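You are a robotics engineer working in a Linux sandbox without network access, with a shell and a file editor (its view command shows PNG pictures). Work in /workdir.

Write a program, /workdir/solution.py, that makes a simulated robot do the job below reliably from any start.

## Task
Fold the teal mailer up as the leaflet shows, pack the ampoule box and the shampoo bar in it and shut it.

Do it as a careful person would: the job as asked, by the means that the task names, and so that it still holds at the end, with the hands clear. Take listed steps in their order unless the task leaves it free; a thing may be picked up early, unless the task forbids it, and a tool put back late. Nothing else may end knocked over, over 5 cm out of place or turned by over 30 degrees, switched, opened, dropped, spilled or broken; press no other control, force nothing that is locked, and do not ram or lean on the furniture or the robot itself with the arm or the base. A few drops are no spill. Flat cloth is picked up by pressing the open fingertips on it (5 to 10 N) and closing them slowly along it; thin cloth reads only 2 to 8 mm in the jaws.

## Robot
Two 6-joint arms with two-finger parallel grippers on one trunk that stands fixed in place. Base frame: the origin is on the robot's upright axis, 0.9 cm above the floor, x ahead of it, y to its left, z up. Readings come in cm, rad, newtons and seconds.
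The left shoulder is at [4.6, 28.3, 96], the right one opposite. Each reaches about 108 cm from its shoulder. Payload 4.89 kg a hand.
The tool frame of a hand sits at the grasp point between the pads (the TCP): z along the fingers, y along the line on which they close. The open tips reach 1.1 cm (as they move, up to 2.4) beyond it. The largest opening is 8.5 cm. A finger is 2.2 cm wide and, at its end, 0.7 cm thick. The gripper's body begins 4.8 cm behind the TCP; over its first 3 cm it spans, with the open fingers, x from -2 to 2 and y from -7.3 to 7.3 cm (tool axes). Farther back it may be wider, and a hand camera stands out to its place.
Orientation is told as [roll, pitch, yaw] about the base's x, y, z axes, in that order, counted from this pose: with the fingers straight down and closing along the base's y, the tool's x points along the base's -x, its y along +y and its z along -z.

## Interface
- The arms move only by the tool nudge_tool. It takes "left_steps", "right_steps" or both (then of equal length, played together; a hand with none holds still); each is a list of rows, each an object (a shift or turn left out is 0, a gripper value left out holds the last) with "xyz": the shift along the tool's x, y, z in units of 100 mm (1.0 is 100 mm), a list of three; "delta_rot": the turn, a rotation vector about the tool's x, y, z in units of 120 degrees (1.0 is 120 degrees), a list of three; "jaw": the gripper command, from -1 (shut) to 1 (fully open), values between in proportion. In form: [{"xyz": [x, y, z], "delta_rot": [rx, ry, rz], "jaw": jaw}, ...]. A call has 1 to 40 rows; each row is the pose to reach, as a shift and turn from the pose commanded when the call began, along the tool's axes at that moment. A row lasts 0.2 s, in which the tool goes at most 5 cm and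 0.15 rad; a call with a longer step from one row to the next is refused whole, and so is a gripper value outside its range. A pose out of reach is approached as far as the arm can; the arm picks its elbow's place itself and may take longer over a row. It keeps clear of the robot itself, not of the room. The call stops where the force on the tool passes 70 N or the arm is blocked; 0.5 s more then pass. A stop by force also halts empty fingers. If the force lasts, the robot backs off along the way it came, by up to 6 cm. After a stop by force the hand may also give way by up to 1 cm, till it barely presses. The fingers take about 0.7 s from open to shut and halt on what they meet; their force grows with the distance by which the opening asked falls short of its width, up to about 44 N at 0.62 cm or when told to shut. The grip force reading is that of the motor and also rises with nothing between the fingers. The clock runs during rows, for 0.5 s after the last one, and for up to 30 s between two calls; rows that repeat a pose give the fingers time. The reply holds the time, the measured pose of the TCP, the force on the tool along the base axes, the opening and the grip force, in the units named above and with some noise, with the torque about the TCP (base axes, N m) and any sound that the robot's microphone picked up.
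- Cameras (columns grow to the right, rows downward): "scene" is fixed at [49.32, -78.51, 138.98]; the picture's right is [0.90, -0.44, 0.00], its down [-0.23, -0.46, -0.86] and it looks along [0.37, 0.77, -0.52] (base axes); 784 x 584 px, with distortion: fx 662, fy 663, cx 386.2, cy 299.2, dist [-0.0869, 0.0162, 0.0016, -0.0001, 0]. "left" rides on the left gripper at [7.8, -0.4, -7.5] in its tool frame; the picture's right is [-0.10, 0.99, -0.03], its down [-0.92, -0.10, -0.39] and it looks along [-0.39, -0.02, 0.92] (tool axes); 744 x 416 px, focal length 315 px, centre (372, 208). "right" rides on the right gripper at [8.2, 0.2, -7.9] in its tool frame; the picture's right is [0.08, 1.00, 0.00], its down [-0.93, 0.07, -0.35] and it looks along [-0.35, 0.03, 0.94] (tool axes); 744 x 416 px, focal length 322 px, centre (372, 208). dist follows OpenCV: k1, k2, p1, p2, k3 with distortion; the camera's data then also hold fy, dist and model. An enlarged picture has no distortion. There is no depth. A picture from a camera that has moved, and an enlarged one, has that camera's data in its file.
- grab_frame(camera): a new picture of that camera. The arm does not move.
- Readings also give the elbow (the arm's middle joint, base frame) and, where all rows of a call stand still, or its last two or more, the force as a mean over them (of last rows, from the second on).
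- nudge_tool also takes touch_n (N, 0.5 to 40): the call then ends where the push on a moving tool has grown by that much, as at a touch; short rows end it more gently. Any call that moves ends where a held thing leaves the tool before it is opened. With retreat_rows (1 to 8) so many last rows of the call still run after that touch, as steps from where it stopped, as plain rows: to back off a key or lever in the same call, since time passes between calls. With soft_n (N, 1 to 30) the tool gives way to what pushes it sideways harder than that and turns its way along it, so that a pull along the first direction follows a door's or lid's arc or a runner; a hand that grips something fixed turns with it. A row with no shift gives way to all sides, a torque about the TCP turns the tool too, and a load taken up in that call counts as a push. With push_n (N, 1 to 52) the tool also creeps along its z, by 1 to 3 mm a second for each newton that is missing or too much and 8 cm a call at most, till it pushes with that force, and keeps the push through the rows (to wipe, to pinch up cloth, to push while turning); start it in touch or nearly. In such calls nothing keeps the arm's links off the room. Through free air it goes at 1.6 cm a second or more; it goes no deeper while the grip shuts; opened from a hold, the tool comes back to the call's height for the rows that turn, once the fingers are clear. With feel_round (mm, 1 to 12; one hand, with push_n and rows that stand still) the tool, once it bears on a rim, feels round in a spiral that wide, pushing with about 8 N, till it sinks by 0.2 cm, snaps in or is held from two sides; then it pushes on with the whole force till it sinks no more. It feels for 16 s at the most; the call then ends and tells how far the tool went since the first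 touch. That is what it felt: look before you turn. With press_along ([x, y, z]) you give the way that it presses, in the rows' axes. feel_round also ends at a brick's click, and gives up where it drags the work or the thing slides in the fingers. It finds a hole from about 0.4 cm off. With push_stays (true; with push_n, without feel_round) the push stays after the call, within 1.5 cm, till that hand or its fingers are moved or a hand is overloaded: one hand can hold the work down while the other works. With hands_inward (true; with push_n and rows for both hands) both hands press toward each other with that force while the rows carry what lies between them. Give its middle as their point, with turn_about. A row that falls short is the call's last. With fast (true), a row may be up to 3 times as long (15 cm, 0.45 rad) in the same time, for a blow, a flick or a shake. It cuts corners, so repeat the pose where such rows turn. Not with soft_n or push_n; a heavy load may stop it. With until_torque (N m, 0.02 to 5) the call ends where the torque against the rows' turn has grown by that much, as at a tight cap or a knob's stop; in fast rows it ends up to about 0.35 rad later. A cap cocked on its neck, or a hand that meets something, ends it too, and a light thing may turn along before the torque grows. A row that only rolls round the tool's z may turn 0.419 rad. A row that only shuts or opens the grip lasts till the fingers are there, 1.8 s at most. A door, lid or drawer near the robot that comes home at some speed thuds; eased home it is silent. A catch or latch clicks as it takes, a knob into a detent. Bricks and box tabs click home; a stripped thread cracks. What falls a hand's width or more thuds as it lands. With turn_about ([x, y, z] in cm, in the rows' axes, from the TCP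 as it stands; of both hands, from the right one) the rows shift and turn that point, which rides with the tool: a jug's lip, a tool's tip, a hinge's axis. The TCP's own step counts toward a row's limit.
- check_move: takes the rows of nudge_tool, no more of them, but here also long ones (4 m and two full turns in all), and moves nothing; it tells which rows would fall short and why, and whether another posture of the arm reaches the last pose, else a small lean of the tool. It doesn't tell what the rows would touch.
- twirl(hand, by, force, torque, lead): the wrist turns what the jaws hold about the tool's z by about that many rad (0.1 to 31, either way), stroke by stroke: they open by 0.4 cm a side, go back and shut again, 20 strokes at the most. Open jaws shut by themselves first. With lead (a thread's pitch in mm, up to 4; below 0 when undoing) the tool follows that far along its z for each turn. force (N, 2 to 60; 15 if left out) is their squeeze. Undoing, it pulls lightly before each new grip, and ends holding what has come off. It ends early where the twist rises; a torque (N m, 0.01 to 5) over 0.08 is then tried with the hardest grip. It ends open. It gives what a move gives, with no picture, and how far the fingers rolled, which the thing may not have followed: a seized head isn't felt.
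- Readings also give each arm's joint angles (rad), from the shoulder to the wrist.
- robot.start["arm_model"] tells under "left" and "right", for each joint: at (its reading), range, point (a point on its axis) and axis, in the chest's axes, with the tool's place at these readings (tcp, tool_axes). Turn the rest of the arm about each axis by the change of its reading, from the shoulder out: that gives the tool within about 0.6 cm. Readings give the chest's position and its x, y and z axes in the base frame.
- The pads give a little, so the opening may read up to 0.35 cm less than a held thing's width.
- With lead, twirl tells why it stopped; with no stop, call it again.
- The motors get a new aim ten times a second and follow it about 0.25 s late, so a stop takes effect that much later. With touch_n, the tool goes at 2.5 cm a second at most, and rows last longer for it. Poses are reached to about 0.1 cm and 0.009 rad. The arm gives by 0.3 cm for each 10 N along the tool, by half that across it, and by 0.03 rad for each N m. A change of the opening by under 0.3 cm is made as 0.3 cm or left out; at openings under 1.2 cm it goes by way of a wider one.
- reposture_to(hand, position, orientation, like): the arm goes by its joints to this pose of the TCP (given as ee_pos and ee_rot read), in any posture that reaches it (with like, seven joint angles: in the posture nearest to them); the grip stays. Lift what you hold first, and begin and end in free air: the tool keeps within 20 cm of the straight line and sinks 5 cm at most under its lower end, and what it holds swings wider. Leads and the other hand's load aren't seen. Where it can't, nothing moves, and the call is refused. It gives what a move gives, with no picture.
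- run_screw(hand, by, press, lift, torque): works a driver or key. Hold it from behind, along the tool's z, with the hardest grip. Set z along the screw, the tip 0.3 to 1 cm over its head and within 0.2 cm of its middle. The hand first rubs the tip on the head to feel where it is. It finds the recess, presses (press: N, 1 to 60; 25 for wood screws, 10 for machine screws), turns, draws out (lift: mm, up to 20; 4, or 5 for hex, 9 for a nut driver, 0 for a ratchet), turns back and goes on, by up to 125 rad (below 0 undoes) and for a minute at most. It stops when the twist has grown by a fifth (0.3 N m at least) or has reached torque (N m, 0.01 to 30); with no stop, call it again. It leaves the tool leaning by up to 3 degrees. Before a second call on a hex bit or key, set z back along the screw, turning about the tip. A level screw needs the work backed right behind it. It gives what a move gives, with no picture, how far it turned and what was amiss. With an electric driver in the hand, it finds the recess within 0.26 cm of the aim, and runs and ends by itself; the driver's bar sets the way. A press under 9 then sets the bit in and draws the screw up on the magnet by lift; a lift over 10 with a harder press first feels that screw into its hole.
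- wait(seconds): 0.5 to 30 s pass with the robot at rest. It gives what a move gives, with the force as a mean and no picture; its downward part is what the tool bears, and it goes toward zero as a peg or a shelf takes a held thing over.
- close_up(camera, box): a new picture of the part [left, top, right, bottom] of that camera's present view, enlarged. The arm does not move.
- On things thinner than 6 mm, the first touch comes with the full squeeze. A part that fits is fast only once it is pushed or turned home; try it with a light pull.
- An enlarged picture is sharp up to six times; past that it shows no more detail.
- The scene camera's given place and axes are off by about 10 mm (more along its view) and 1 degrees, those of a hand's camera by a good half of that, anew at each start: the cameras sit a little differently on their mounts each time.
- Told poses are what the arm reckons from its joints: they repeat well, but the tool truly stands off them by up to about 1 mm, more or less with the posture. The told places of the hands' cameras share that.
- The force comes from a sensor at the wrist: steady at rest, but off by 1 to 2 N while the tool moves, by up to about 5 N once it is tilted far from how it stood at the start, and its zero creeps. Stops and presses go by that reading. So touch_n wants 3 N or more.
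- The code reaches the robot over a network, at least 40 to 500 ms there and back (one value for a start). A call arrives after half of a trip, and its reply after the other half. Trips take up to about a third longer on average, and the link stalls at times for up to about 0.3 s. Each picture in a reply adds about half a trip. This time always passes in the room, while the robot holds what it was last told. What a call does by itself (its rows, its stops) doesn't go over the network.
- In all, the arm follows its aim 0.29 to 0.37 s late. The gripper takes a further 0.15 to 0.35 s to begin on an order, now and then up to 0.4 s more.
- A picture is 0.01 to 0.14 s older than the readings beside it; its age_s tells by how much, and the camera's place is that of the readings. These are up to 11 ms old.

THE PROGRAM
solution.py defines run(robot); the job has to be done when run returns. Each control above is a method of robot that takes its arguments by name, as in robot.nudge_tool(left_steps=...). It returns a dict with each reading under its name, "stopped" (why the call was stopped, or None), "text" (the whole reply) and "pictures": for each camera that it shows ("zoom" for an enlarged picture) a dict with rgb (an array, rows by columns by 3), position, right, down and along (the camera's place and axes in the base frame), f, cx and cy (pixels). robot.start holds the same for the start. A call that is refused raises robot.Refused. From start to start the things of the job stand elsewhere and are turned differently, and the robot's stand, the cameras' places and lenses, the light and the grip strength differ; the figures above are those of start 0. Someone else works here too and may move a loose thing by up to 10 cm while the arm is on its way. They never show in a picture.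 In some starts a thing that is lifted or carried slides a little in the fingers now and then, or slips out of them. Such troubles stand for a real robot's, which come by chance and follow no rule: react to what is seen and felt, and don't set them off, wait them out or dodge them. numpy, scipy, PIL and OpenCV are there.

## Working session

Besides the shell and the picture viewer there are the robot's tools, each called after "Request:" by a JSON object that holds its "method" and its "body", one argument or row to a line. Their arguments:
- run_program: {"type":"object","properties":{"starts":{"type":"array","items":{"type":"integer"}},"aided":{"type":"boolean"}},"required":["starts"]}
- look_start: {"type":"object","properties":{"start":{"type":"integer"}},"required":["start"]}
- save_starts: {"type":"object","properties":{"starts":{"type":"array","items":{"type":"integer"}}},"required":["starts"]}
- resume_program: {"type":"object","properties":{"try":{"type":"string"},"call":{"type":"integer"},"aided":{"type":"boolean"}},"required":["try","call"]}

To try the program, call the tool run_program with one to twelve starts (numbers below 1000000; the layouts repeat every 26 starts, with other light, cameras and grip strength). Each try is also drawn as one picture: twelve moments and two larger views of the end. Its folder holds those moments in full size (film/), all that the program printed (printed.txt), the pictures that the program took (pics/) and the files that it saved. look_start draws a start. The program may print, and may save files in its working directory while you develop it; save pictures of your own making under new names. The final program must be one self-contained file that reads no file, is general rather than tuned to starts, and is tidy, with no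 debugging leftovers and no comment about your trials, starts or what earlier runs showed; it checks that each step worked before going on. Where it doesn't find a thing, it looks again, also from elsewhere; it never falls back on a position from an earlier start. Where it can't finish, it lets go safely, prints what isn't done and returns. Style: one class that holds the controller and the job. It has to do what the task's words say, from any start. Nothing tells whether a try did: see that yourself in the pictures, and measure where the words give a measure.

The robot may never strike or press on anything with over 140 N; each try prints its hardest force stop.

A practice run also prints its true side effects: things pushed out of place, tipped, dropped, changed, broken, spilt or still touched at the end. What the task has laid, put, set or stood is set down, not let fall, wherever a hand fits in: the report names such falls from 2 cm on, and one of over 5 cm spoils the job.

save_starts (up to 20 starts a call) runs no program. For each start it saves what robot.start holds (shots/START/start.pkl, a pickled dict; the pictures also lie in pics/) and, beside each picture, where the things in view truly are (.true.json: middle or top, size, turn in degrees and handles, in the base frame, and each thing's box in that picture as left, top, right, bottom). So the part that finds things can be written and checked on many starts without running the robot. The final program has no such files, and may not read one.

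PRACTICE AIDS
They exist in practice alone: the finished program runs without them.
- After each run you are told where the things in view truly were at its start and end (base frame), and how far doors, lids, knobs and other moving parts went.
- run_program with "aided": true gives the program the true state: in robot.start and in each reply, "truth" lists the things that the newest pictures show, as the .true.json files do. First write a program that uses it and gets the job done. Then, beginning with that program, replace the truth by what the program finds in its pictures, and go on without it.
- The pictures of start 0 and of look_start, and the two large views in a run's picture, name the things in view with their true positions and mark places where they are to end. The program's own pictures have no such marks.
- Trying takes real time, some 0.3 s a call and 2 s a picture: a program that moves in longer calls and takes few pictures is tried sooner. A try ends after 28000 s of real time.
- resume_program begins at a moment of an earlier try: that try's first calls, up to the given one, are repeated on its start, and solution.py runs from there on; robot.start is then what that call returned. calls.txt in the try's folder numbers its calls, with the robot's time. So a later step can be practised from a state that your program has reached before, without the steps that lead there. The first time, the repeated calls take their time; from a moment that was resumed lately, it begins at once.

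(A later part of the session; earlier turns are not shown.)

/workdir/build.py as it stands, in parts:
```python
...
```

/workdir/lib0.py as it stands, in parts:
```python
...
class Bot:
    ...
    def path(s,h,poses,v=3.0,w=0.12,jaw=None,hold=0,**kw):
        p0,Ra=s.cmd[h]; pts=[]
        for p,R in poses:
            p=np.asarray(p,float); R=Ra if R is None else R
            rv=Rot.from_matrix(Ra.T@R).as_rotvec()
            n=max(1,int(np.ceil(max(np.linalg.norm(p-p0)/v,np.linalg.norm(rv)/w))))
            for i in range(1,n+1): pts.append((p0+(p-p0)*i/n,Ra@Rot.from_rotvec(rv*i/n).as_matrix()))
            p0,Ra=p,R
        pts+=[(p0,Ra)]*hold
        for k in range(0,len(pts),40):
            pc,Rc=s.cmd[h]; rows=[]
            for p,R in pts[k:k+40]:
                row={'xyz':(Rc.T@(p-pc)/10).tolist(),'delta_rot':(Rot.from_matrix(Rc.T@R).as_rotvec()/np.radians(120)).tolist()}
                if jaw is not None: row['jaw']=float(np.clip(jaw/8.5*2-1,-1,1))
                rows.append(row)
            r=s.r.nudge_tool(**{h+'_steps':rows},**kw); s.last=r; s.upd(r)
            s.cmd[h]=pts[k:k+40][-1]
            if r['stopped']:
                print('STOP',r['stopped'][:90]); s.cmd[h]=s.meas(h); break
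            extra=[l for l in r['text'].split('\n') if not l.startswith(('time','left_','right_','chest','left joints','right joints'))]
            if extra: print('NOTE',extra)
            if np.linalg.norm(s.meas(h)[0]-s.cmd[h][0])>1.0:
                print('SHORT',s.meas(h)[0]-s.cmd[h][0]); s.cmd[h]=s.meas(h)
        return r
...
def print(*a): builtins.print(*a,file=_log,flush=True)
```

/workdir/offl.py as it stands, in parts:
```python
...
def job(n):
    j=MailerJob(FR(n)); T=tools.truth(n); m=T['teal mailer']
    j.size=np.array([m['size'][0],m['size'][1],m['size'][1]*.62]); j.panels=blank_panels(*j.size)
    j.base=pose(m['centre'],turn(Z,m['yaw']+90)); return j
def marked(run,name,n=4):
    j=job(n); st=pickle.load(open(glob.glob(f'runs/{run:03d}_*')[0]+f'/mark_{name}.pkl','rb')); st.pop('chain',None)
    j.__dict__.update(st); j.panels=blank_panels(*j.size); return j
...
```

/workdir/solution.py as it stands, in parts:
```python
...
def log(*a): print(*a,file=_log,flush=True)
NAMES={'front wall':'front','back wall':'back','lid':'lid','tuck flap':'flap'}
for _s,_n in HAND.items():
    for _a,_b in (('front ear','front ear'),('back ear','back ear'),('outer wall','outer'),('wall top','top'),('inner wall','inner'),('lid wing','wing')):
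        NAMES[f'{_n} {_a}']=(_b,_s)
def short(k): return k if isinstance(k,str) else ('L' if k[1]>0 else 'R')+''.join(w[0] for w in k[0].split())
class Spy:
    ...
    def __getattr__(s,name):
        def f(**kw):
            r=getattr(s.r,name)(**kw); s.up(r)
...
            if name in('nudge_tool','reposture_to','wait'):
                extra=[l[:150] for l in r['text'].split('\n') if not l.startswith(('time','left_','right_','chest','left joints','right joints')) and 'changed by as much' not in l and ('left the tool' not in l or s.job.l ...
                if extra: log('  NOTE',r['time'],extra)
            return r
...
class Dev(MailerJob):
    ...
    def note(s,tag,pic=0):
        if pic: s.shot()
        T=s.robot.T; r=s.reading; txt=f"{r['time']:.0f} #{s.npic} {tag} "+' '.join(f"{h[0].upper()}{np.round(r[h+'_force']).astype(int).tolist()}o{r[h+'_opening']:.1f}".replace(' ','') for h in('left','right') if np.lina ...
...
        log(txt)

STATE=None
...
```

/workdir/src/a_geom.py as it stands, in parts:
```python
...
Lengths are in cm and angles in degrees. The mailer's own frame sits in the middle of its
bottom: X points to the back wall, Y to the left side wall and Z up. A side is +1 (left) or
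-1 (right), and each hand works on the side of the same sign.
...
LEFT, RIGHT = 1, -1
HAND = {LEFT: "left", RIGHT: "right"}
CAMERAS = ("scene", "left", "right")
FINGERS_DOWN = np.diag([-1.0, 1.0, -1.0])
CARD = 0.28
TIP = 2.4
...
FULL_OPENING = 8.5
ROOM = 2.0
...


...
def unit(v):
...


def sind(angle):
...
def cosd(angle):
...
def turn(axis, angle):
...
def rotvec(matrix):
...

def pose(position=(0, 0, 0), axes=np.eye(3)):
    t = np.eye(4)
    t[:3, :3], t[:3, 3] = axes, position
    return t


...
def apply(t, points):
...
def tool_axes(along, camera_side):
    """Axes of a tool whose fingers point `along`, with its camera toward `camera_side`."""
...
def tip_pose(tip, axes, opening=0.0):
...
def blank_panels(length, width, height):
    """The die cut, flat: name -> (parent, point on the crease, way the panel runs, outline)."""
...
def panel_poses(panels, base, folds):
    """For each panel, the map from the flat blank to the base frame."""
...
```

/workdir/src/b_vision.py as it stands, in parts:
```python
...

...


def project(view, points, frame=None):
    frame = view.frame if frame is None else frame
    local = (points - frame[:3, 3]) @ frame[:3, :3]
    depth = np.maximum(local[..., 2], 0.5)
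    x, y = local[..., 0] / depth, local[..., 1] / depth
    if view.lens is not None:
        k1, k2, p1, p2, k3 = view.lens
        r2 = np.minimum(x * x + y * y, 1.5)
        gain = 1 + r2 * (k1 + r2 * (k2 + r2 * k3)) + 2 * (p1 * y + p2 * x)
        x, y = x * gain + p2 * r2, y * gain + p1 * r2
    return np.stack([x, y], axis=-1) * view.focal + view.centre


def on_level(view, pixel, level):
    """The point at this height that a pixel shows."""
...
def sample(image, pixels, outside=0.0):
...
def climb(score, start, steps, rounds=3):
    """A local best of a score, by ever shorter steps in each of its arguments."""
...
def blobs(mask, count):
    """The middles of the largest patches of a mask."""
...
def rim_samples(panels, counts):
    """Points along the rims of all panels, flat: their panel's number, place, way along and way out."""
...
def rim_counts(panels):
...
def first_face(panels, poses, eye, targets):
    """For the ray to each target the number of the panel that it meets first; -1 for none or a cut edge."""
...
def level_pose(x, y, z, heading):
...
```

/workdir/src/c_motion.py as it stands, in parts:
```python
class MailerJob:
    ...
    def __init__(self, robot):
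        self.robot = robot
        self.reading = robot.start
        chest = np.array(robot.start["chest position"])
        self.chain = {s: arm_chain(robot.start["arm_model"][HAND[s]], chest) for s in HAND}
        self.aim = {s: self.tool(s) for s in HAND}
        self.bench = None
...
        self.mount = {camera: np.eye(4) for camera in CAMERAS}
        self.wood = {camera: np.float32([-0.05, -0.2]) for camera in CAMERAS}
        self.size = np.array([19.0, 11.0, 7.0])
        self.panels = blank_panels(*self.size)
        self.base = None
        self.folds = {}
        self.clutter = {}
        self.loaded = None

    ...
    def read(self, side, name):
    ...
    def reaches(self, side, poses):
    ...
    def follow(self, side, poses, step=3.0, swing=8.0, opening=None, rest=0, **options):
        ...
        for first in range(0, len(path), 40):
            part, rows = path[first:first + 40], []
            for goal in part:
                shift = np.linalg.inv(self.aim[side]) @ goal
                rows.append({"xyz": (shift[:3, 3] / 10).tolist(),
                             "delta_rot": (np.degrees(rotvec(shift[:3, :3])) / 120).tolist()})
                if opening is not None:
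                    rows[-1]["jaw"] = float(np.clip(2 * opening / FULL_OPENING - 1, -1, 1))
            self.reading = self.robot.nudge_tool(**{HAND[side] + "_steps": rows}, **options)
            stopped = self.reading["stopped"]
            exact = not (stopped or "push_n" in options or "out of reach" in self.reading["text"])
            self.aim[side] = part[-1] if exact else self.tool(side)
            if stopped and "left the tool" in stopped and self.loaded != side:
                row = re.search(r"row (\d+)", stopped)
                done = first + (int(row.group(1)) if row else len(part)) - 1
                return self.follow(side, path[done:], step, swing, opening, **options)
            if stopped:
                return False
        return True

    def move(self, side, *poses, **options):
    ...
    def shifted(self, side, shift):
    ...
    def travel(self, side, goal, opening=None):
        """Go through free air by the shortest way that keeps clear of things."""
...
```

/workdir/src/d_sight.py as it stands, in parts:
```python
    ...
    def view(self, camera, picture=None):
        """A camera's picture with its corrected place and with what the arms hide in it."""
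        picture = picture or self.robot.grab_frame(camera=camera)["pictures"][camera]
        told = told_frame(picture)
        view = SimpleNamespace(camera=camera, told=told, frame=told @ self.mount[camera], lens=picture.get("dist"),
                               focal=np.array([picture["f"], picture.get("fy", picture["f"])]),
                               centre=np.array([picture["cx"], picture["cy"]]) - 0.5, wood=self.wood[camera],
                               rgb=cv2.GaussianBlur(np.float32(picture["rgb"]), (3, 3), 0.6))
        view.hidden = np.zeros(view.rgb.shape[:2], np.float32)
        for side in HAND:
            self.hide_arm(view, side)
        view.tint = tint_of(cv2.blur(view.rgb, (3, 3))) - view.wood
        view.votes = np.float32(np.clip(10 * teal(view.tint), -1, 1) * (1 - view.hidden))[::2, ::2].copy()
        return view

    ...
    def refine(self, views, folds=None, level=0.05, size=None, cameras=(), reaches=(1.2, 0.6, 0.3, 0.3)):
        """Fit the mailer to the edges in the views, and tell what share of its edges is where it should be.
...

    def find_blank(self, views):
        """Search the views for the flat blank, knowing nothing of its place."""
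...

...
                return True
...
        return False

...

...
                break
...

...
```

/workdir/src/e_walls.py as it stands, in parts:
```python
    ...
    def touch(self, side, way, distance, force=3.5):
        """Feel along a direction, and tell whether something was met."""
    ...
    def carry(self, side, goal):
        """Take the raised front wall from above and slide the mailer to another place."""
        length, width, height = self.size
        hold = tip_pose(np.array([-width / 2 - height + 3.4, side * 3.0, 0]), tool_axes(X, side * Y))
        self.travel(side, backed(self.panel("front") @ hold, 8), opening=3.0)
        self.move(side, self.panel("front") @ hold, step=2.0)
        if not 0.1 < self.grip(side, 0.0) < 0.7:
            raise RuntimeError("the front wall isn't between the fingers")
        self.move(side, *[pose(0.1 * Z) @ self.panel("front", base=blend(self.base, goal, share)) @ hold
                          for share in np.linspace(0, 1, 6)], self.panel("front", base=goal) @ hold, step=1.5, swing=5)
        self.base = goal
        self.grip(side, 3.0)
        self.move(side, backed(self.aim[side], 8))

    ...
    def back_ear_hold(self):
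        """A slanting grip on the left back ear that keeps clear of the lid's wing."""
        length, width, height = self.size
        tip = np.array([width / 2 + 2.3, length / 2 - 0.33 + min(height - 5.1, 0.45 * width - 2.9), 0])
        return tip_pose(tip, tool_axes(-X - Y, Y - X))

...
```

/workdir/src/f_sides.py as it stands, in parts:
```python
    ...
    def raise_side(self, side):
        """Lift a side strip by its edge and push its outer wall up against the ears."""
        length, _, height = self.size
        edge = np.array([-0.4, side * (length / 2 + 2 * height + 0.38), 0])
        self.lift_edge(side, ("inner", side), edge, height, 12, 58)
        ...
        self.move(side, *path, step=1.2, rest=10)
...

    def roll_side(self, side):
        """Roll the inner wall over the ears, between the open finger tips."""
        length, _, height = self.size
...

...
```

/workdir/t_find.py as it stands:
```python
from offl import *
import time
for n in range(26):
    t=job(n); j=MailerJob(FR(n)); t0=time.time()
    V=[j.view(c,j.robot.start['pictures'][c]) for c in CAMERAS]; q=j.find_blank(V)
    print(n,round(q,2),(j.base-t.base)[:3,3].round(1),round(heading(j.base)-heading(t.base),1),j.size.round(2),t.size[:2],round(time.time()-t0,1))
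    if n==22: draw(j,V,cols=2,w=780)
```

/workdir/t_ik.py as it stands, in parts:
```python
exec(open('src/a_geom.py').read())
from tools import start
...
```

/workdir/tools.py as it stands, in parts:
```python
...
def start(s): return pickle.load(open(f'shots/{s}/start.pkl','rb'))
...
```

View /workdir/view/m.png

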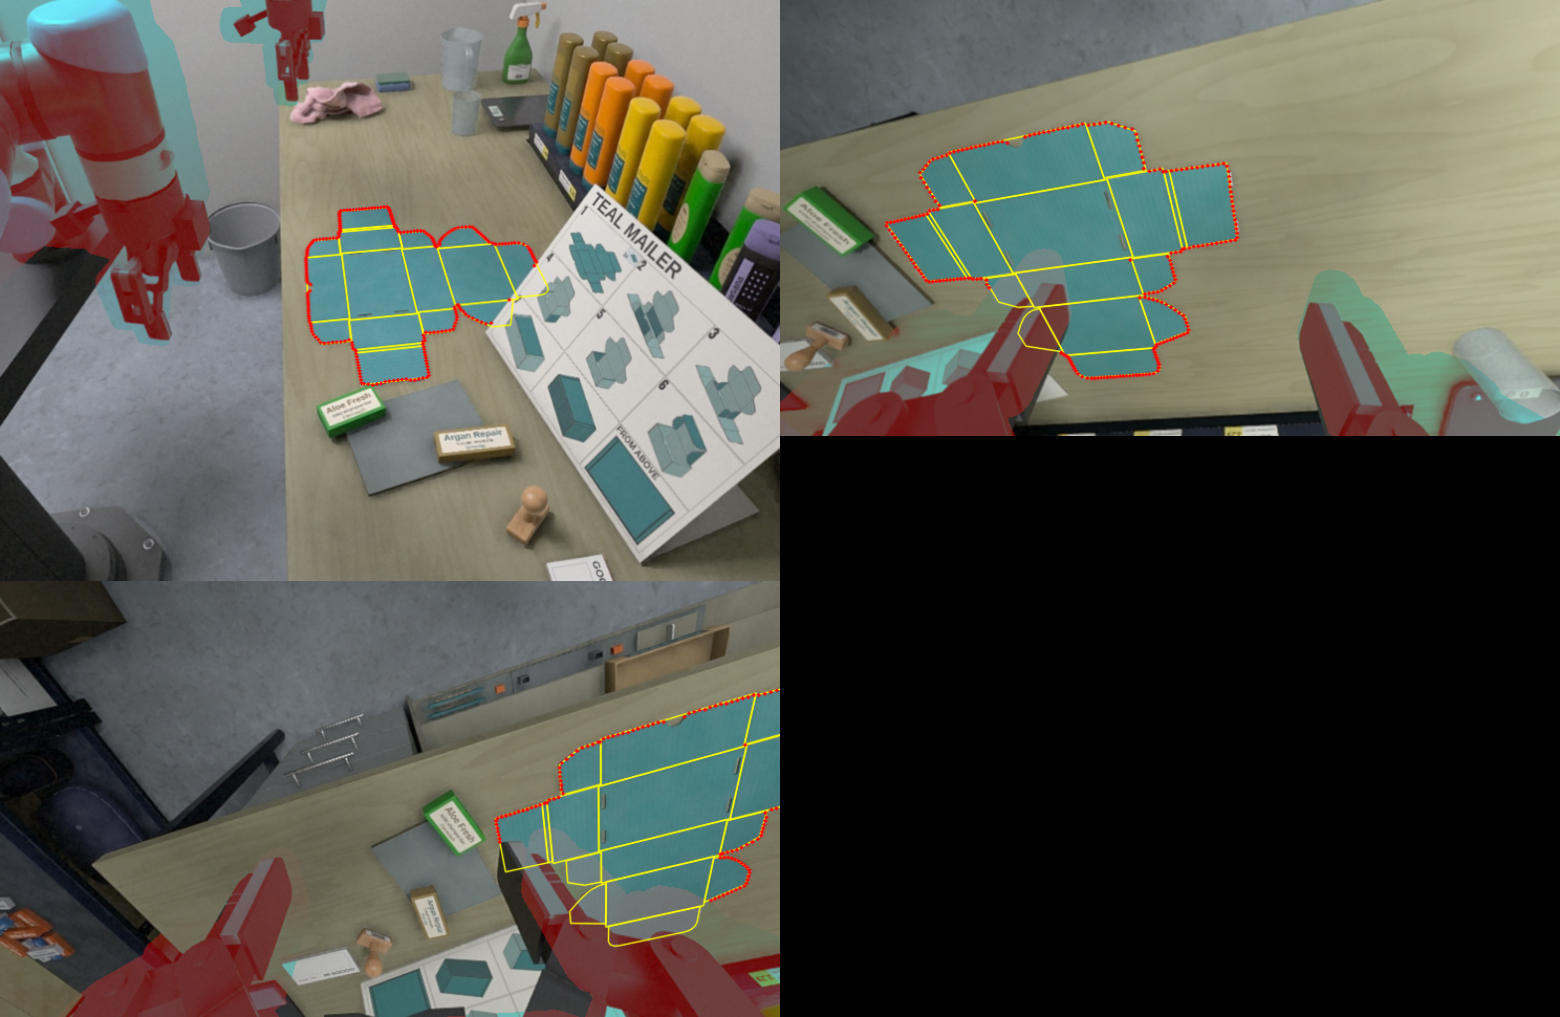

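```bash
cd /workdir && python - <<'E'
s=open('src/d_sight.py').read()
s=s[:s.index('    def find_blank')]+'''    def find_blank(self, views):
        """Search the views for the flat blank, knowing nothing of its place."""
        def cover(place):
            return self.cover(views, level_pose(*place))

        spots = [on_level(view, 2 * pixel, level) for view in views for pixel in blobs(view.votes > 0, 2)
                 for level in range(55, 96, 8)]
        found = [climb(cover, max((np.r_[spot - 6 * turn(Z, heading) @ X, heading] for spot in spots), key=cover), (4, 4, 2, 10), 4)
                 for heading in range(0, 360, 20) if spots]
        size, mount = self.size, self.mount
        for place, _ in sorted(found, key=lambda pair: -pair[1])[:4]:
            self.base, self.mount = level_pose(*place), dict(mount)
            if self.refine(views, level=3, size=1, cameras=CAMERAS, reaches=(3, 2, 1.2, 0.6, 0.3)) > 0.65:
                return True
            self.size, self.panels, self.mount = size, blank_panels(*size), mount
        return False

    def learn_wood(self, views):
        """Take each camera's colour cast from the bench around the flat blank."""
        numbers, flat, _, outward = rim_samples(self.panels, rim_counts(self.panels))
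        around = apply(self.base, (flat + 1.5 * outward)[flat[:, 0] > 0])
        poses = panel_poses(self.panels, self.base, {})
        around = around[first_face(self.panels, poses, apply(self.base, 200 * Z), around) < 0]
        for camera in CAMERAS:
            tints = [sample(view.tint, pixels)[sample(view.hidden, pixels, 1.0) == 0] + view.wood
                     for view in views if view.camera == camera for pixels in [project(view, around)]]
            if sum(map(len, tints)) > 40:
                self.wood[camera] = np.median(np.vstack(tints), axis=0)

    def view_from(self, side, target, distance, around=0):
        """Aim a hand's camera at a point, from the arm's side turned by `around`, and take a picture."""
        homeward = unit((self.chain[side]["point"][0] - target) * (1, 1, 0))
        for lean in range(0, 60, 10):
            axes = tool_axes(-cosd(lean) * Z - sind(lean) * homeward, turn(Z, around) @ homeward)
            goal = pose(target - axes @ apply(self.rig[side], (0, -0.15 * distance, distance)), axes)
            if self.reaches(side, [goal, pose(-2 * homeward) @ goal]):
                self.travel(side, goal, opening=FULL_OPENING)
                break
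        return self.view(HAND[side])

    def park(self, side):
        """Take a hand well to its own side of the mailer."""
        across = side * max(side * self.base[1, 3] + 40, 25)
        self.travel(side, pose((50, across, self.base[2, 3] + 24), FINGERS_DOWN))

    def feel_level(self):
        """Touch the flat blank to learn the height of the bench."""
        above = tip_pose(apply(self.base, (0, 3, 1.2)), FINGERS_DOWN)
        self.travel(LEFT, pose(3 * Z) @ above, opening=0.0)
        self.move(LEFT, above, step=1.0)
        if not self.touch(LEFT, -Z, 3.0):
            raise RuntimeError("the blank wasn't felt where it was seen")
        level = self.aim[LEFT][2, 3] - TIP + TOUCH_OVERRUN - CARD / 2
        self.note("level %.2f" % (level - self.base[2, 3]))
        self.base[2, 3] = level
        self.move(LEFT, self.shifted(LEFT, 6 * Z))

    def survey(self):
        """Find and measure the blank, and calibrate the cameras on it."""
        views = [self.view(camera) for camera in CAMERAS]
        if not self.find_blank(views):
            raise RuntimeError("the flat mailer isn't in sight")
        self.note("found")
        self.bench = self.base @ pose(-CARD / 2 * Z)
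        middle, views = apply(self.base, 4 * X), []
        self.park(RIGHT)
        views += [self.view_from(LEFT, middle, distance, around) for distance, around in ((36, -75), (42, 0), (28, 75))]
        self.refine(views, level=2, size=0.5, cameras=["left"])
        self.note("left")
        self.bench = self.base @ pose(-CARD / 2 * Z)
        self.feel_level()
        self.park(LEFT)
        views.append(self.view("scene"))
        views += [self.view_from(RIGHT, middle, distance, around) for distance, around in ((36, 75), (42, 0), (28, -75))]
        self.learn_wood(views)
        for view in views:
            view.tint, view.wood = view.tint + view.wood - self.wood[view.camera], self.wood[view.camera]
        share = self.refine(views, level=0.01, size=0.5, cameras=CAMERAS, reaches=(2, 1.2, 0.6, 0.3, 0.2))
        self.note("calibrated %.2f" % share)
        return views
'''
open('src/d_sight.py','w').write(s)
s=open('src/c_motion.py').read()
s=s.replace("""        self.mount = {""","""        self.rig = {s: np.linalg.inv(self.aim[s]) @ told_frame(robot.start["pictures"][HAND[s]]) for s in HAND}
        self.mount = {""")
open('src/c_motion.py','w').write(s)
s=open('src/d_sight.py').read()
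s=s.replace('''pose(picture["position"], np.column_stack([picture[key] for key in ("right", "down", "along")]))''','told_frame(picture)')
open('src/d_sight.py','w').write(s)
s=open('src/b_vision.py').read()
s=s.replace('def project(','''def told_frame(picture):
    return pose(picture["position"], np.column_stack([picture[key] for key in ("right", "down", "along")]))


def project(''')
open('src/b_vision.py','w').write(s)
s=open('src/a_geom.py').read()
s=s.replace("ROOM = 2.0\n","ROOM = 2.0\nTOUCH_OVERRUN = 0.09\n")
open('src/a_geom.py','w').write(s)
E
cat > src/dev.py <<'E'

# ======================= development harness
import pickle, time, base64, copy, traceback
_log=open('log.txt','w'); _looks=open('looks.pkl','wb')
def log(*a): print(*a,file=_log,flush=True)
NAMES={'front wall':'front','back wall':'back','lid':'lid','tuck flap':'flap'}
for _s,_n in HAND.items():
    for _a,_b in (('front ear','front ear'),('back ear','back ear'),('outer wall','outer'),('wall top','top'),('inner wall','inner'),('lid wing','wing')):
        NAMES[f'{_n} {_a}']=(_b,_s)
def short(k): return k if isinstance(k,str) else ('L' if k[1]>0 else 'R')+''.join(w[0] for w in k[0].split())
class Spy:
    def __init__(s,r):
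        s.r=r; s.Refused=r.Refused; s.start=dict(r.start); s.T={}; s.fresh=[]; s.up(r.start)
    def up(s,r):
        if 'truth' in r:
            s.fresh=[t['name'].replace('teal mailer ','') for t in r['truth']]
            for n,t in zip(s.fresh,r['truth']): s.T[n]=t
    def __getattr__(s,name):
        def f(**kw):
            r=getattr(s.r,name)(**kw); s.up(r)
            if name=='grab_frame':
                c=kw['camera']; j=s.job
                pickle.dump(dict(camera=c,picture={k:v for k,v in r['pictures'][c].items() if k!='rgb'},reading={k:v for k,v in j.reading.items() if k not in('pictures','text','truth','arm_model')},
                                 T={n:s.T[n] for n in s.fresh},state=j.state()),_looks); _looks.flush(); j.npic+=1
            if name in('nudge_tool','reposture_to','wait'):
                extra=[l[:150] for l in r['text'].split('\n') if not l.startswith(('time','left_','right_','chest','left joints','right joints')) and 'changed by as much' not in l and ('left the tool' not in l or s.job.loaded)]
                if extra: log('  NOTE',r['time'],extra)
            return r
        return f
class Dev(MailerJob):
    def __init__(s,robot,state=None):
        spy=Spy(robot); spy.job=s
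        st=pickle.loads(base64.b64decode(state)) if state else {}
        if st:
            spy.T={**st.pop('_T'),**spy.T}; s.robot=spy; s.reading=spy.start; s.__dict__.update(st); s.panels=blank_panels(*s.size)
        else: super().__init__(spy); s.scam={k:v for k,v in robot.start['pictures']['scene'].items() if k!='rgb'}
        s.npic=0; s.shown={}
    def state(s): return {k:v for k,v in s.__dict__.items() if k not in('robot','reading','panels','matches','views')}
    def mark(s,name):
        s.reading=s.robot.wait(seconds=.5)
        pickle.dump({**s.state(),'_T':s.robot.T},open(f'mark_{name}.pkl','wb')); log('MARK',name,s.reading['time'])
    def shot(s,size=42,at=None):
        cam=s.scam; P=s.base[:3,3]+[0,0,6] if at is None else at
        d=P-cam['position']; z=d@cam['along']; u=cam['cx']+cam['f']*(d@cam['right'])/z; v=cam['cy']+cam['f']*(d@cam['down'])/z; k=cam['f']*size/z/2
        u=np.clip(u,k,784-k); v=np.clip(v,.75*k,584-.75*k)
        s.robot.close_up(camera='scene',box=[int(max(0,u-k)),int(max(0,v-.75*k)),int(min(784,u+k)),int(min(584,v+.75*k))])
    def note(s,tag,pic=0):
        if pic: s.shot()
        T=s.robot.T; r=s.reading; txt=f"{r['time']:.0f} #{s.npic} {tag} "+' '.join(f"{h[0].upper()}{np.round(r[h+'_force']).astype(int).tolist()}o{r[h+'_opening']:.1f}".replace(' ','') for h in('left','right') if np.linalg.norm(r[h+'_force'])>3.5)
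        if 'teal mailer' in T:
            m=T['teal mailer']; e=-apply(np.linalg.inv(s.base),m['centre']); h=(np.degrees(np.arctan2(s.base[1,0],s.base[0,0]))-m['yaw']-90+180)%360-180
            txt+=f" |{'' if 'teal mailer' in s.robot.fresh else '~'} e({e[0]:.2f},{e[1]:.2f},{e[2]:.2f},{h:.1f})"+(f" tilt{m['tilt']}" if m['tilt'] else '')
            for n,k in NAMES.items():
                if n in s.robot.fresh:
                    v=(T[n]['now'],s.folds.get(k,0)); o=s.shown.get(n,(0,0))
                    if max(abs(v[0]-o[0]),abs(v[1]-o[1]))>1.4: txt+=f" {short(k)}={v[0]:.0f}"+(f"({v[1]:.0f})" if abs(v[1]-o[1])>.01 else ''); s.shown[n]=v
        log(txt)
E
cat > x1.py <<'E'
def run(robot):
    j=Dev(robot,STATE); j.survey(); log(j.size,j.robot.T['teal mailer']['size'],{c:np.r_[m[:3,3],np.degrees(rotvec(m[:3,:3]))].round(1) for c,m in j.mount.items()}); j.mark('survey')
E
python build.py x1.py; python t_find.py | awk '{printf "%s; ", $0} END {print ""}' | cut -c1-2500
```

```text
0 1 [ 0.1 -0.1  0.2] 0.3 [19.38 10.53  6.96] [19.4 10.6] 3.6; 1 1 [ 0.4  0.  -0.6] -0.1 [18.79 12.14  6.89] [18.3 11.8] 3.9; 2 1 [ 0.1 -0.7  0. ] -0.6 [20.34 10.76  6.91] [20.2 10.7] 3.3; 3 1 [-0.  -0.3 -0.1] -0.2 [17.73 11.8   7.34] [17.7 11.9] 3.5; 4 1 [-0.7 -0.2 -0.1] -0.2 [18.44 10.85  6.64] [18.2 10.8] 3.3; 5 1 [ 1.3 -0.2  0.4] -0.1 [19.34 11.63  7.47] [19.2 11.6] 3.6; 6 1 [ 0.4  0.5 -0.8] 0.2 [17.67 11.54  7.64] [17.3 11.3] 3.6; 7 1 [ 0.5 -0.1 -0.7] 0.1 [19.81 11.34  7.26] [19.3 11.1] 3.7; 8 1 [-0.4 -0.5  0.4] -0.1 [17.83 10.56  6.75] [18.1 10.7] 3.6; 9 1 [ 0.  -0.4  0.7] 0.4 [17.06 10.77  7.27] [17.1 10.9] 3.3; 10 1 [ 0.4 -0.1  0.3] -0.7 [20.4  10.71  6.55] [20.4 10.7] 3.7; 11 1 [ 0.4 -0.1 -0.3] 0.3 [19.88 10.67  6.55] [19.5 10.4] 3.5; 12 1 [-0.3 -0.7  0.3] 0.4 [19.43 11.01  7.24] [19.4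 11. ] 3.4; 13 1 [ 0.2  0.  -0.3] -0.2 [17.59 11.82  6.44] [17.4 11.7] 3.6; 14 1 [ 0.6 -0.2 -0.5] 0.3 [17.77 10.66  6.95] [17.6 10.6] 3.3; 15 1 [-0.2  0.3 -0.4] 0.1 [20.5  12.05  6.61] [20.1 11.9] 3.4; 16 1 [ 0.4 -0.  -0.7] 0.4 [19.75 11.93  7.01] [19.6 11.8] 3.4; 17 1 [ 1.1  0.  -0.9] -0.4 [20.98 11.09  6.84] [20.3 10.7] 2.8; 18 1 [-0.   0.   0.1] 0.1 [19.43 11.3   6.51] [19.4 11.3] 3.4; 19 1 [0.2 0.2 0.3] 0.7 [18.94 10.94  7.4 ] [18.8 10.9] 3.7; 20 1 [-0.6  0.   0.3] -0.5 [20.08 10.54  7.23] [19.8 10.4] 3.6; 21 1 [ 0.2 -0.2 -0.4] -0.5 [19.15 11.14  7.55] [18.9 11. ] 3.2; 22 1 [ 0.6 -0.2 -0.2] -0.4 [18.78 11.93  7.09] [18.7 11.9] 3.6; 23 1 [ 0.6 -0.8 -0.4] 0.1 [19.27 11.79  6.61] [19.1 11.7] 3.5; 24 1 [-0.2 -0.3  0.8] 0.6 [18.41 11.17  6.99] [18.6 11.3] 3.7; 25 1 [ 0.8 -0.1  0.3] -0.2 [20.28 11.96  6.45] [19.8 11.7] 3.5; 
```

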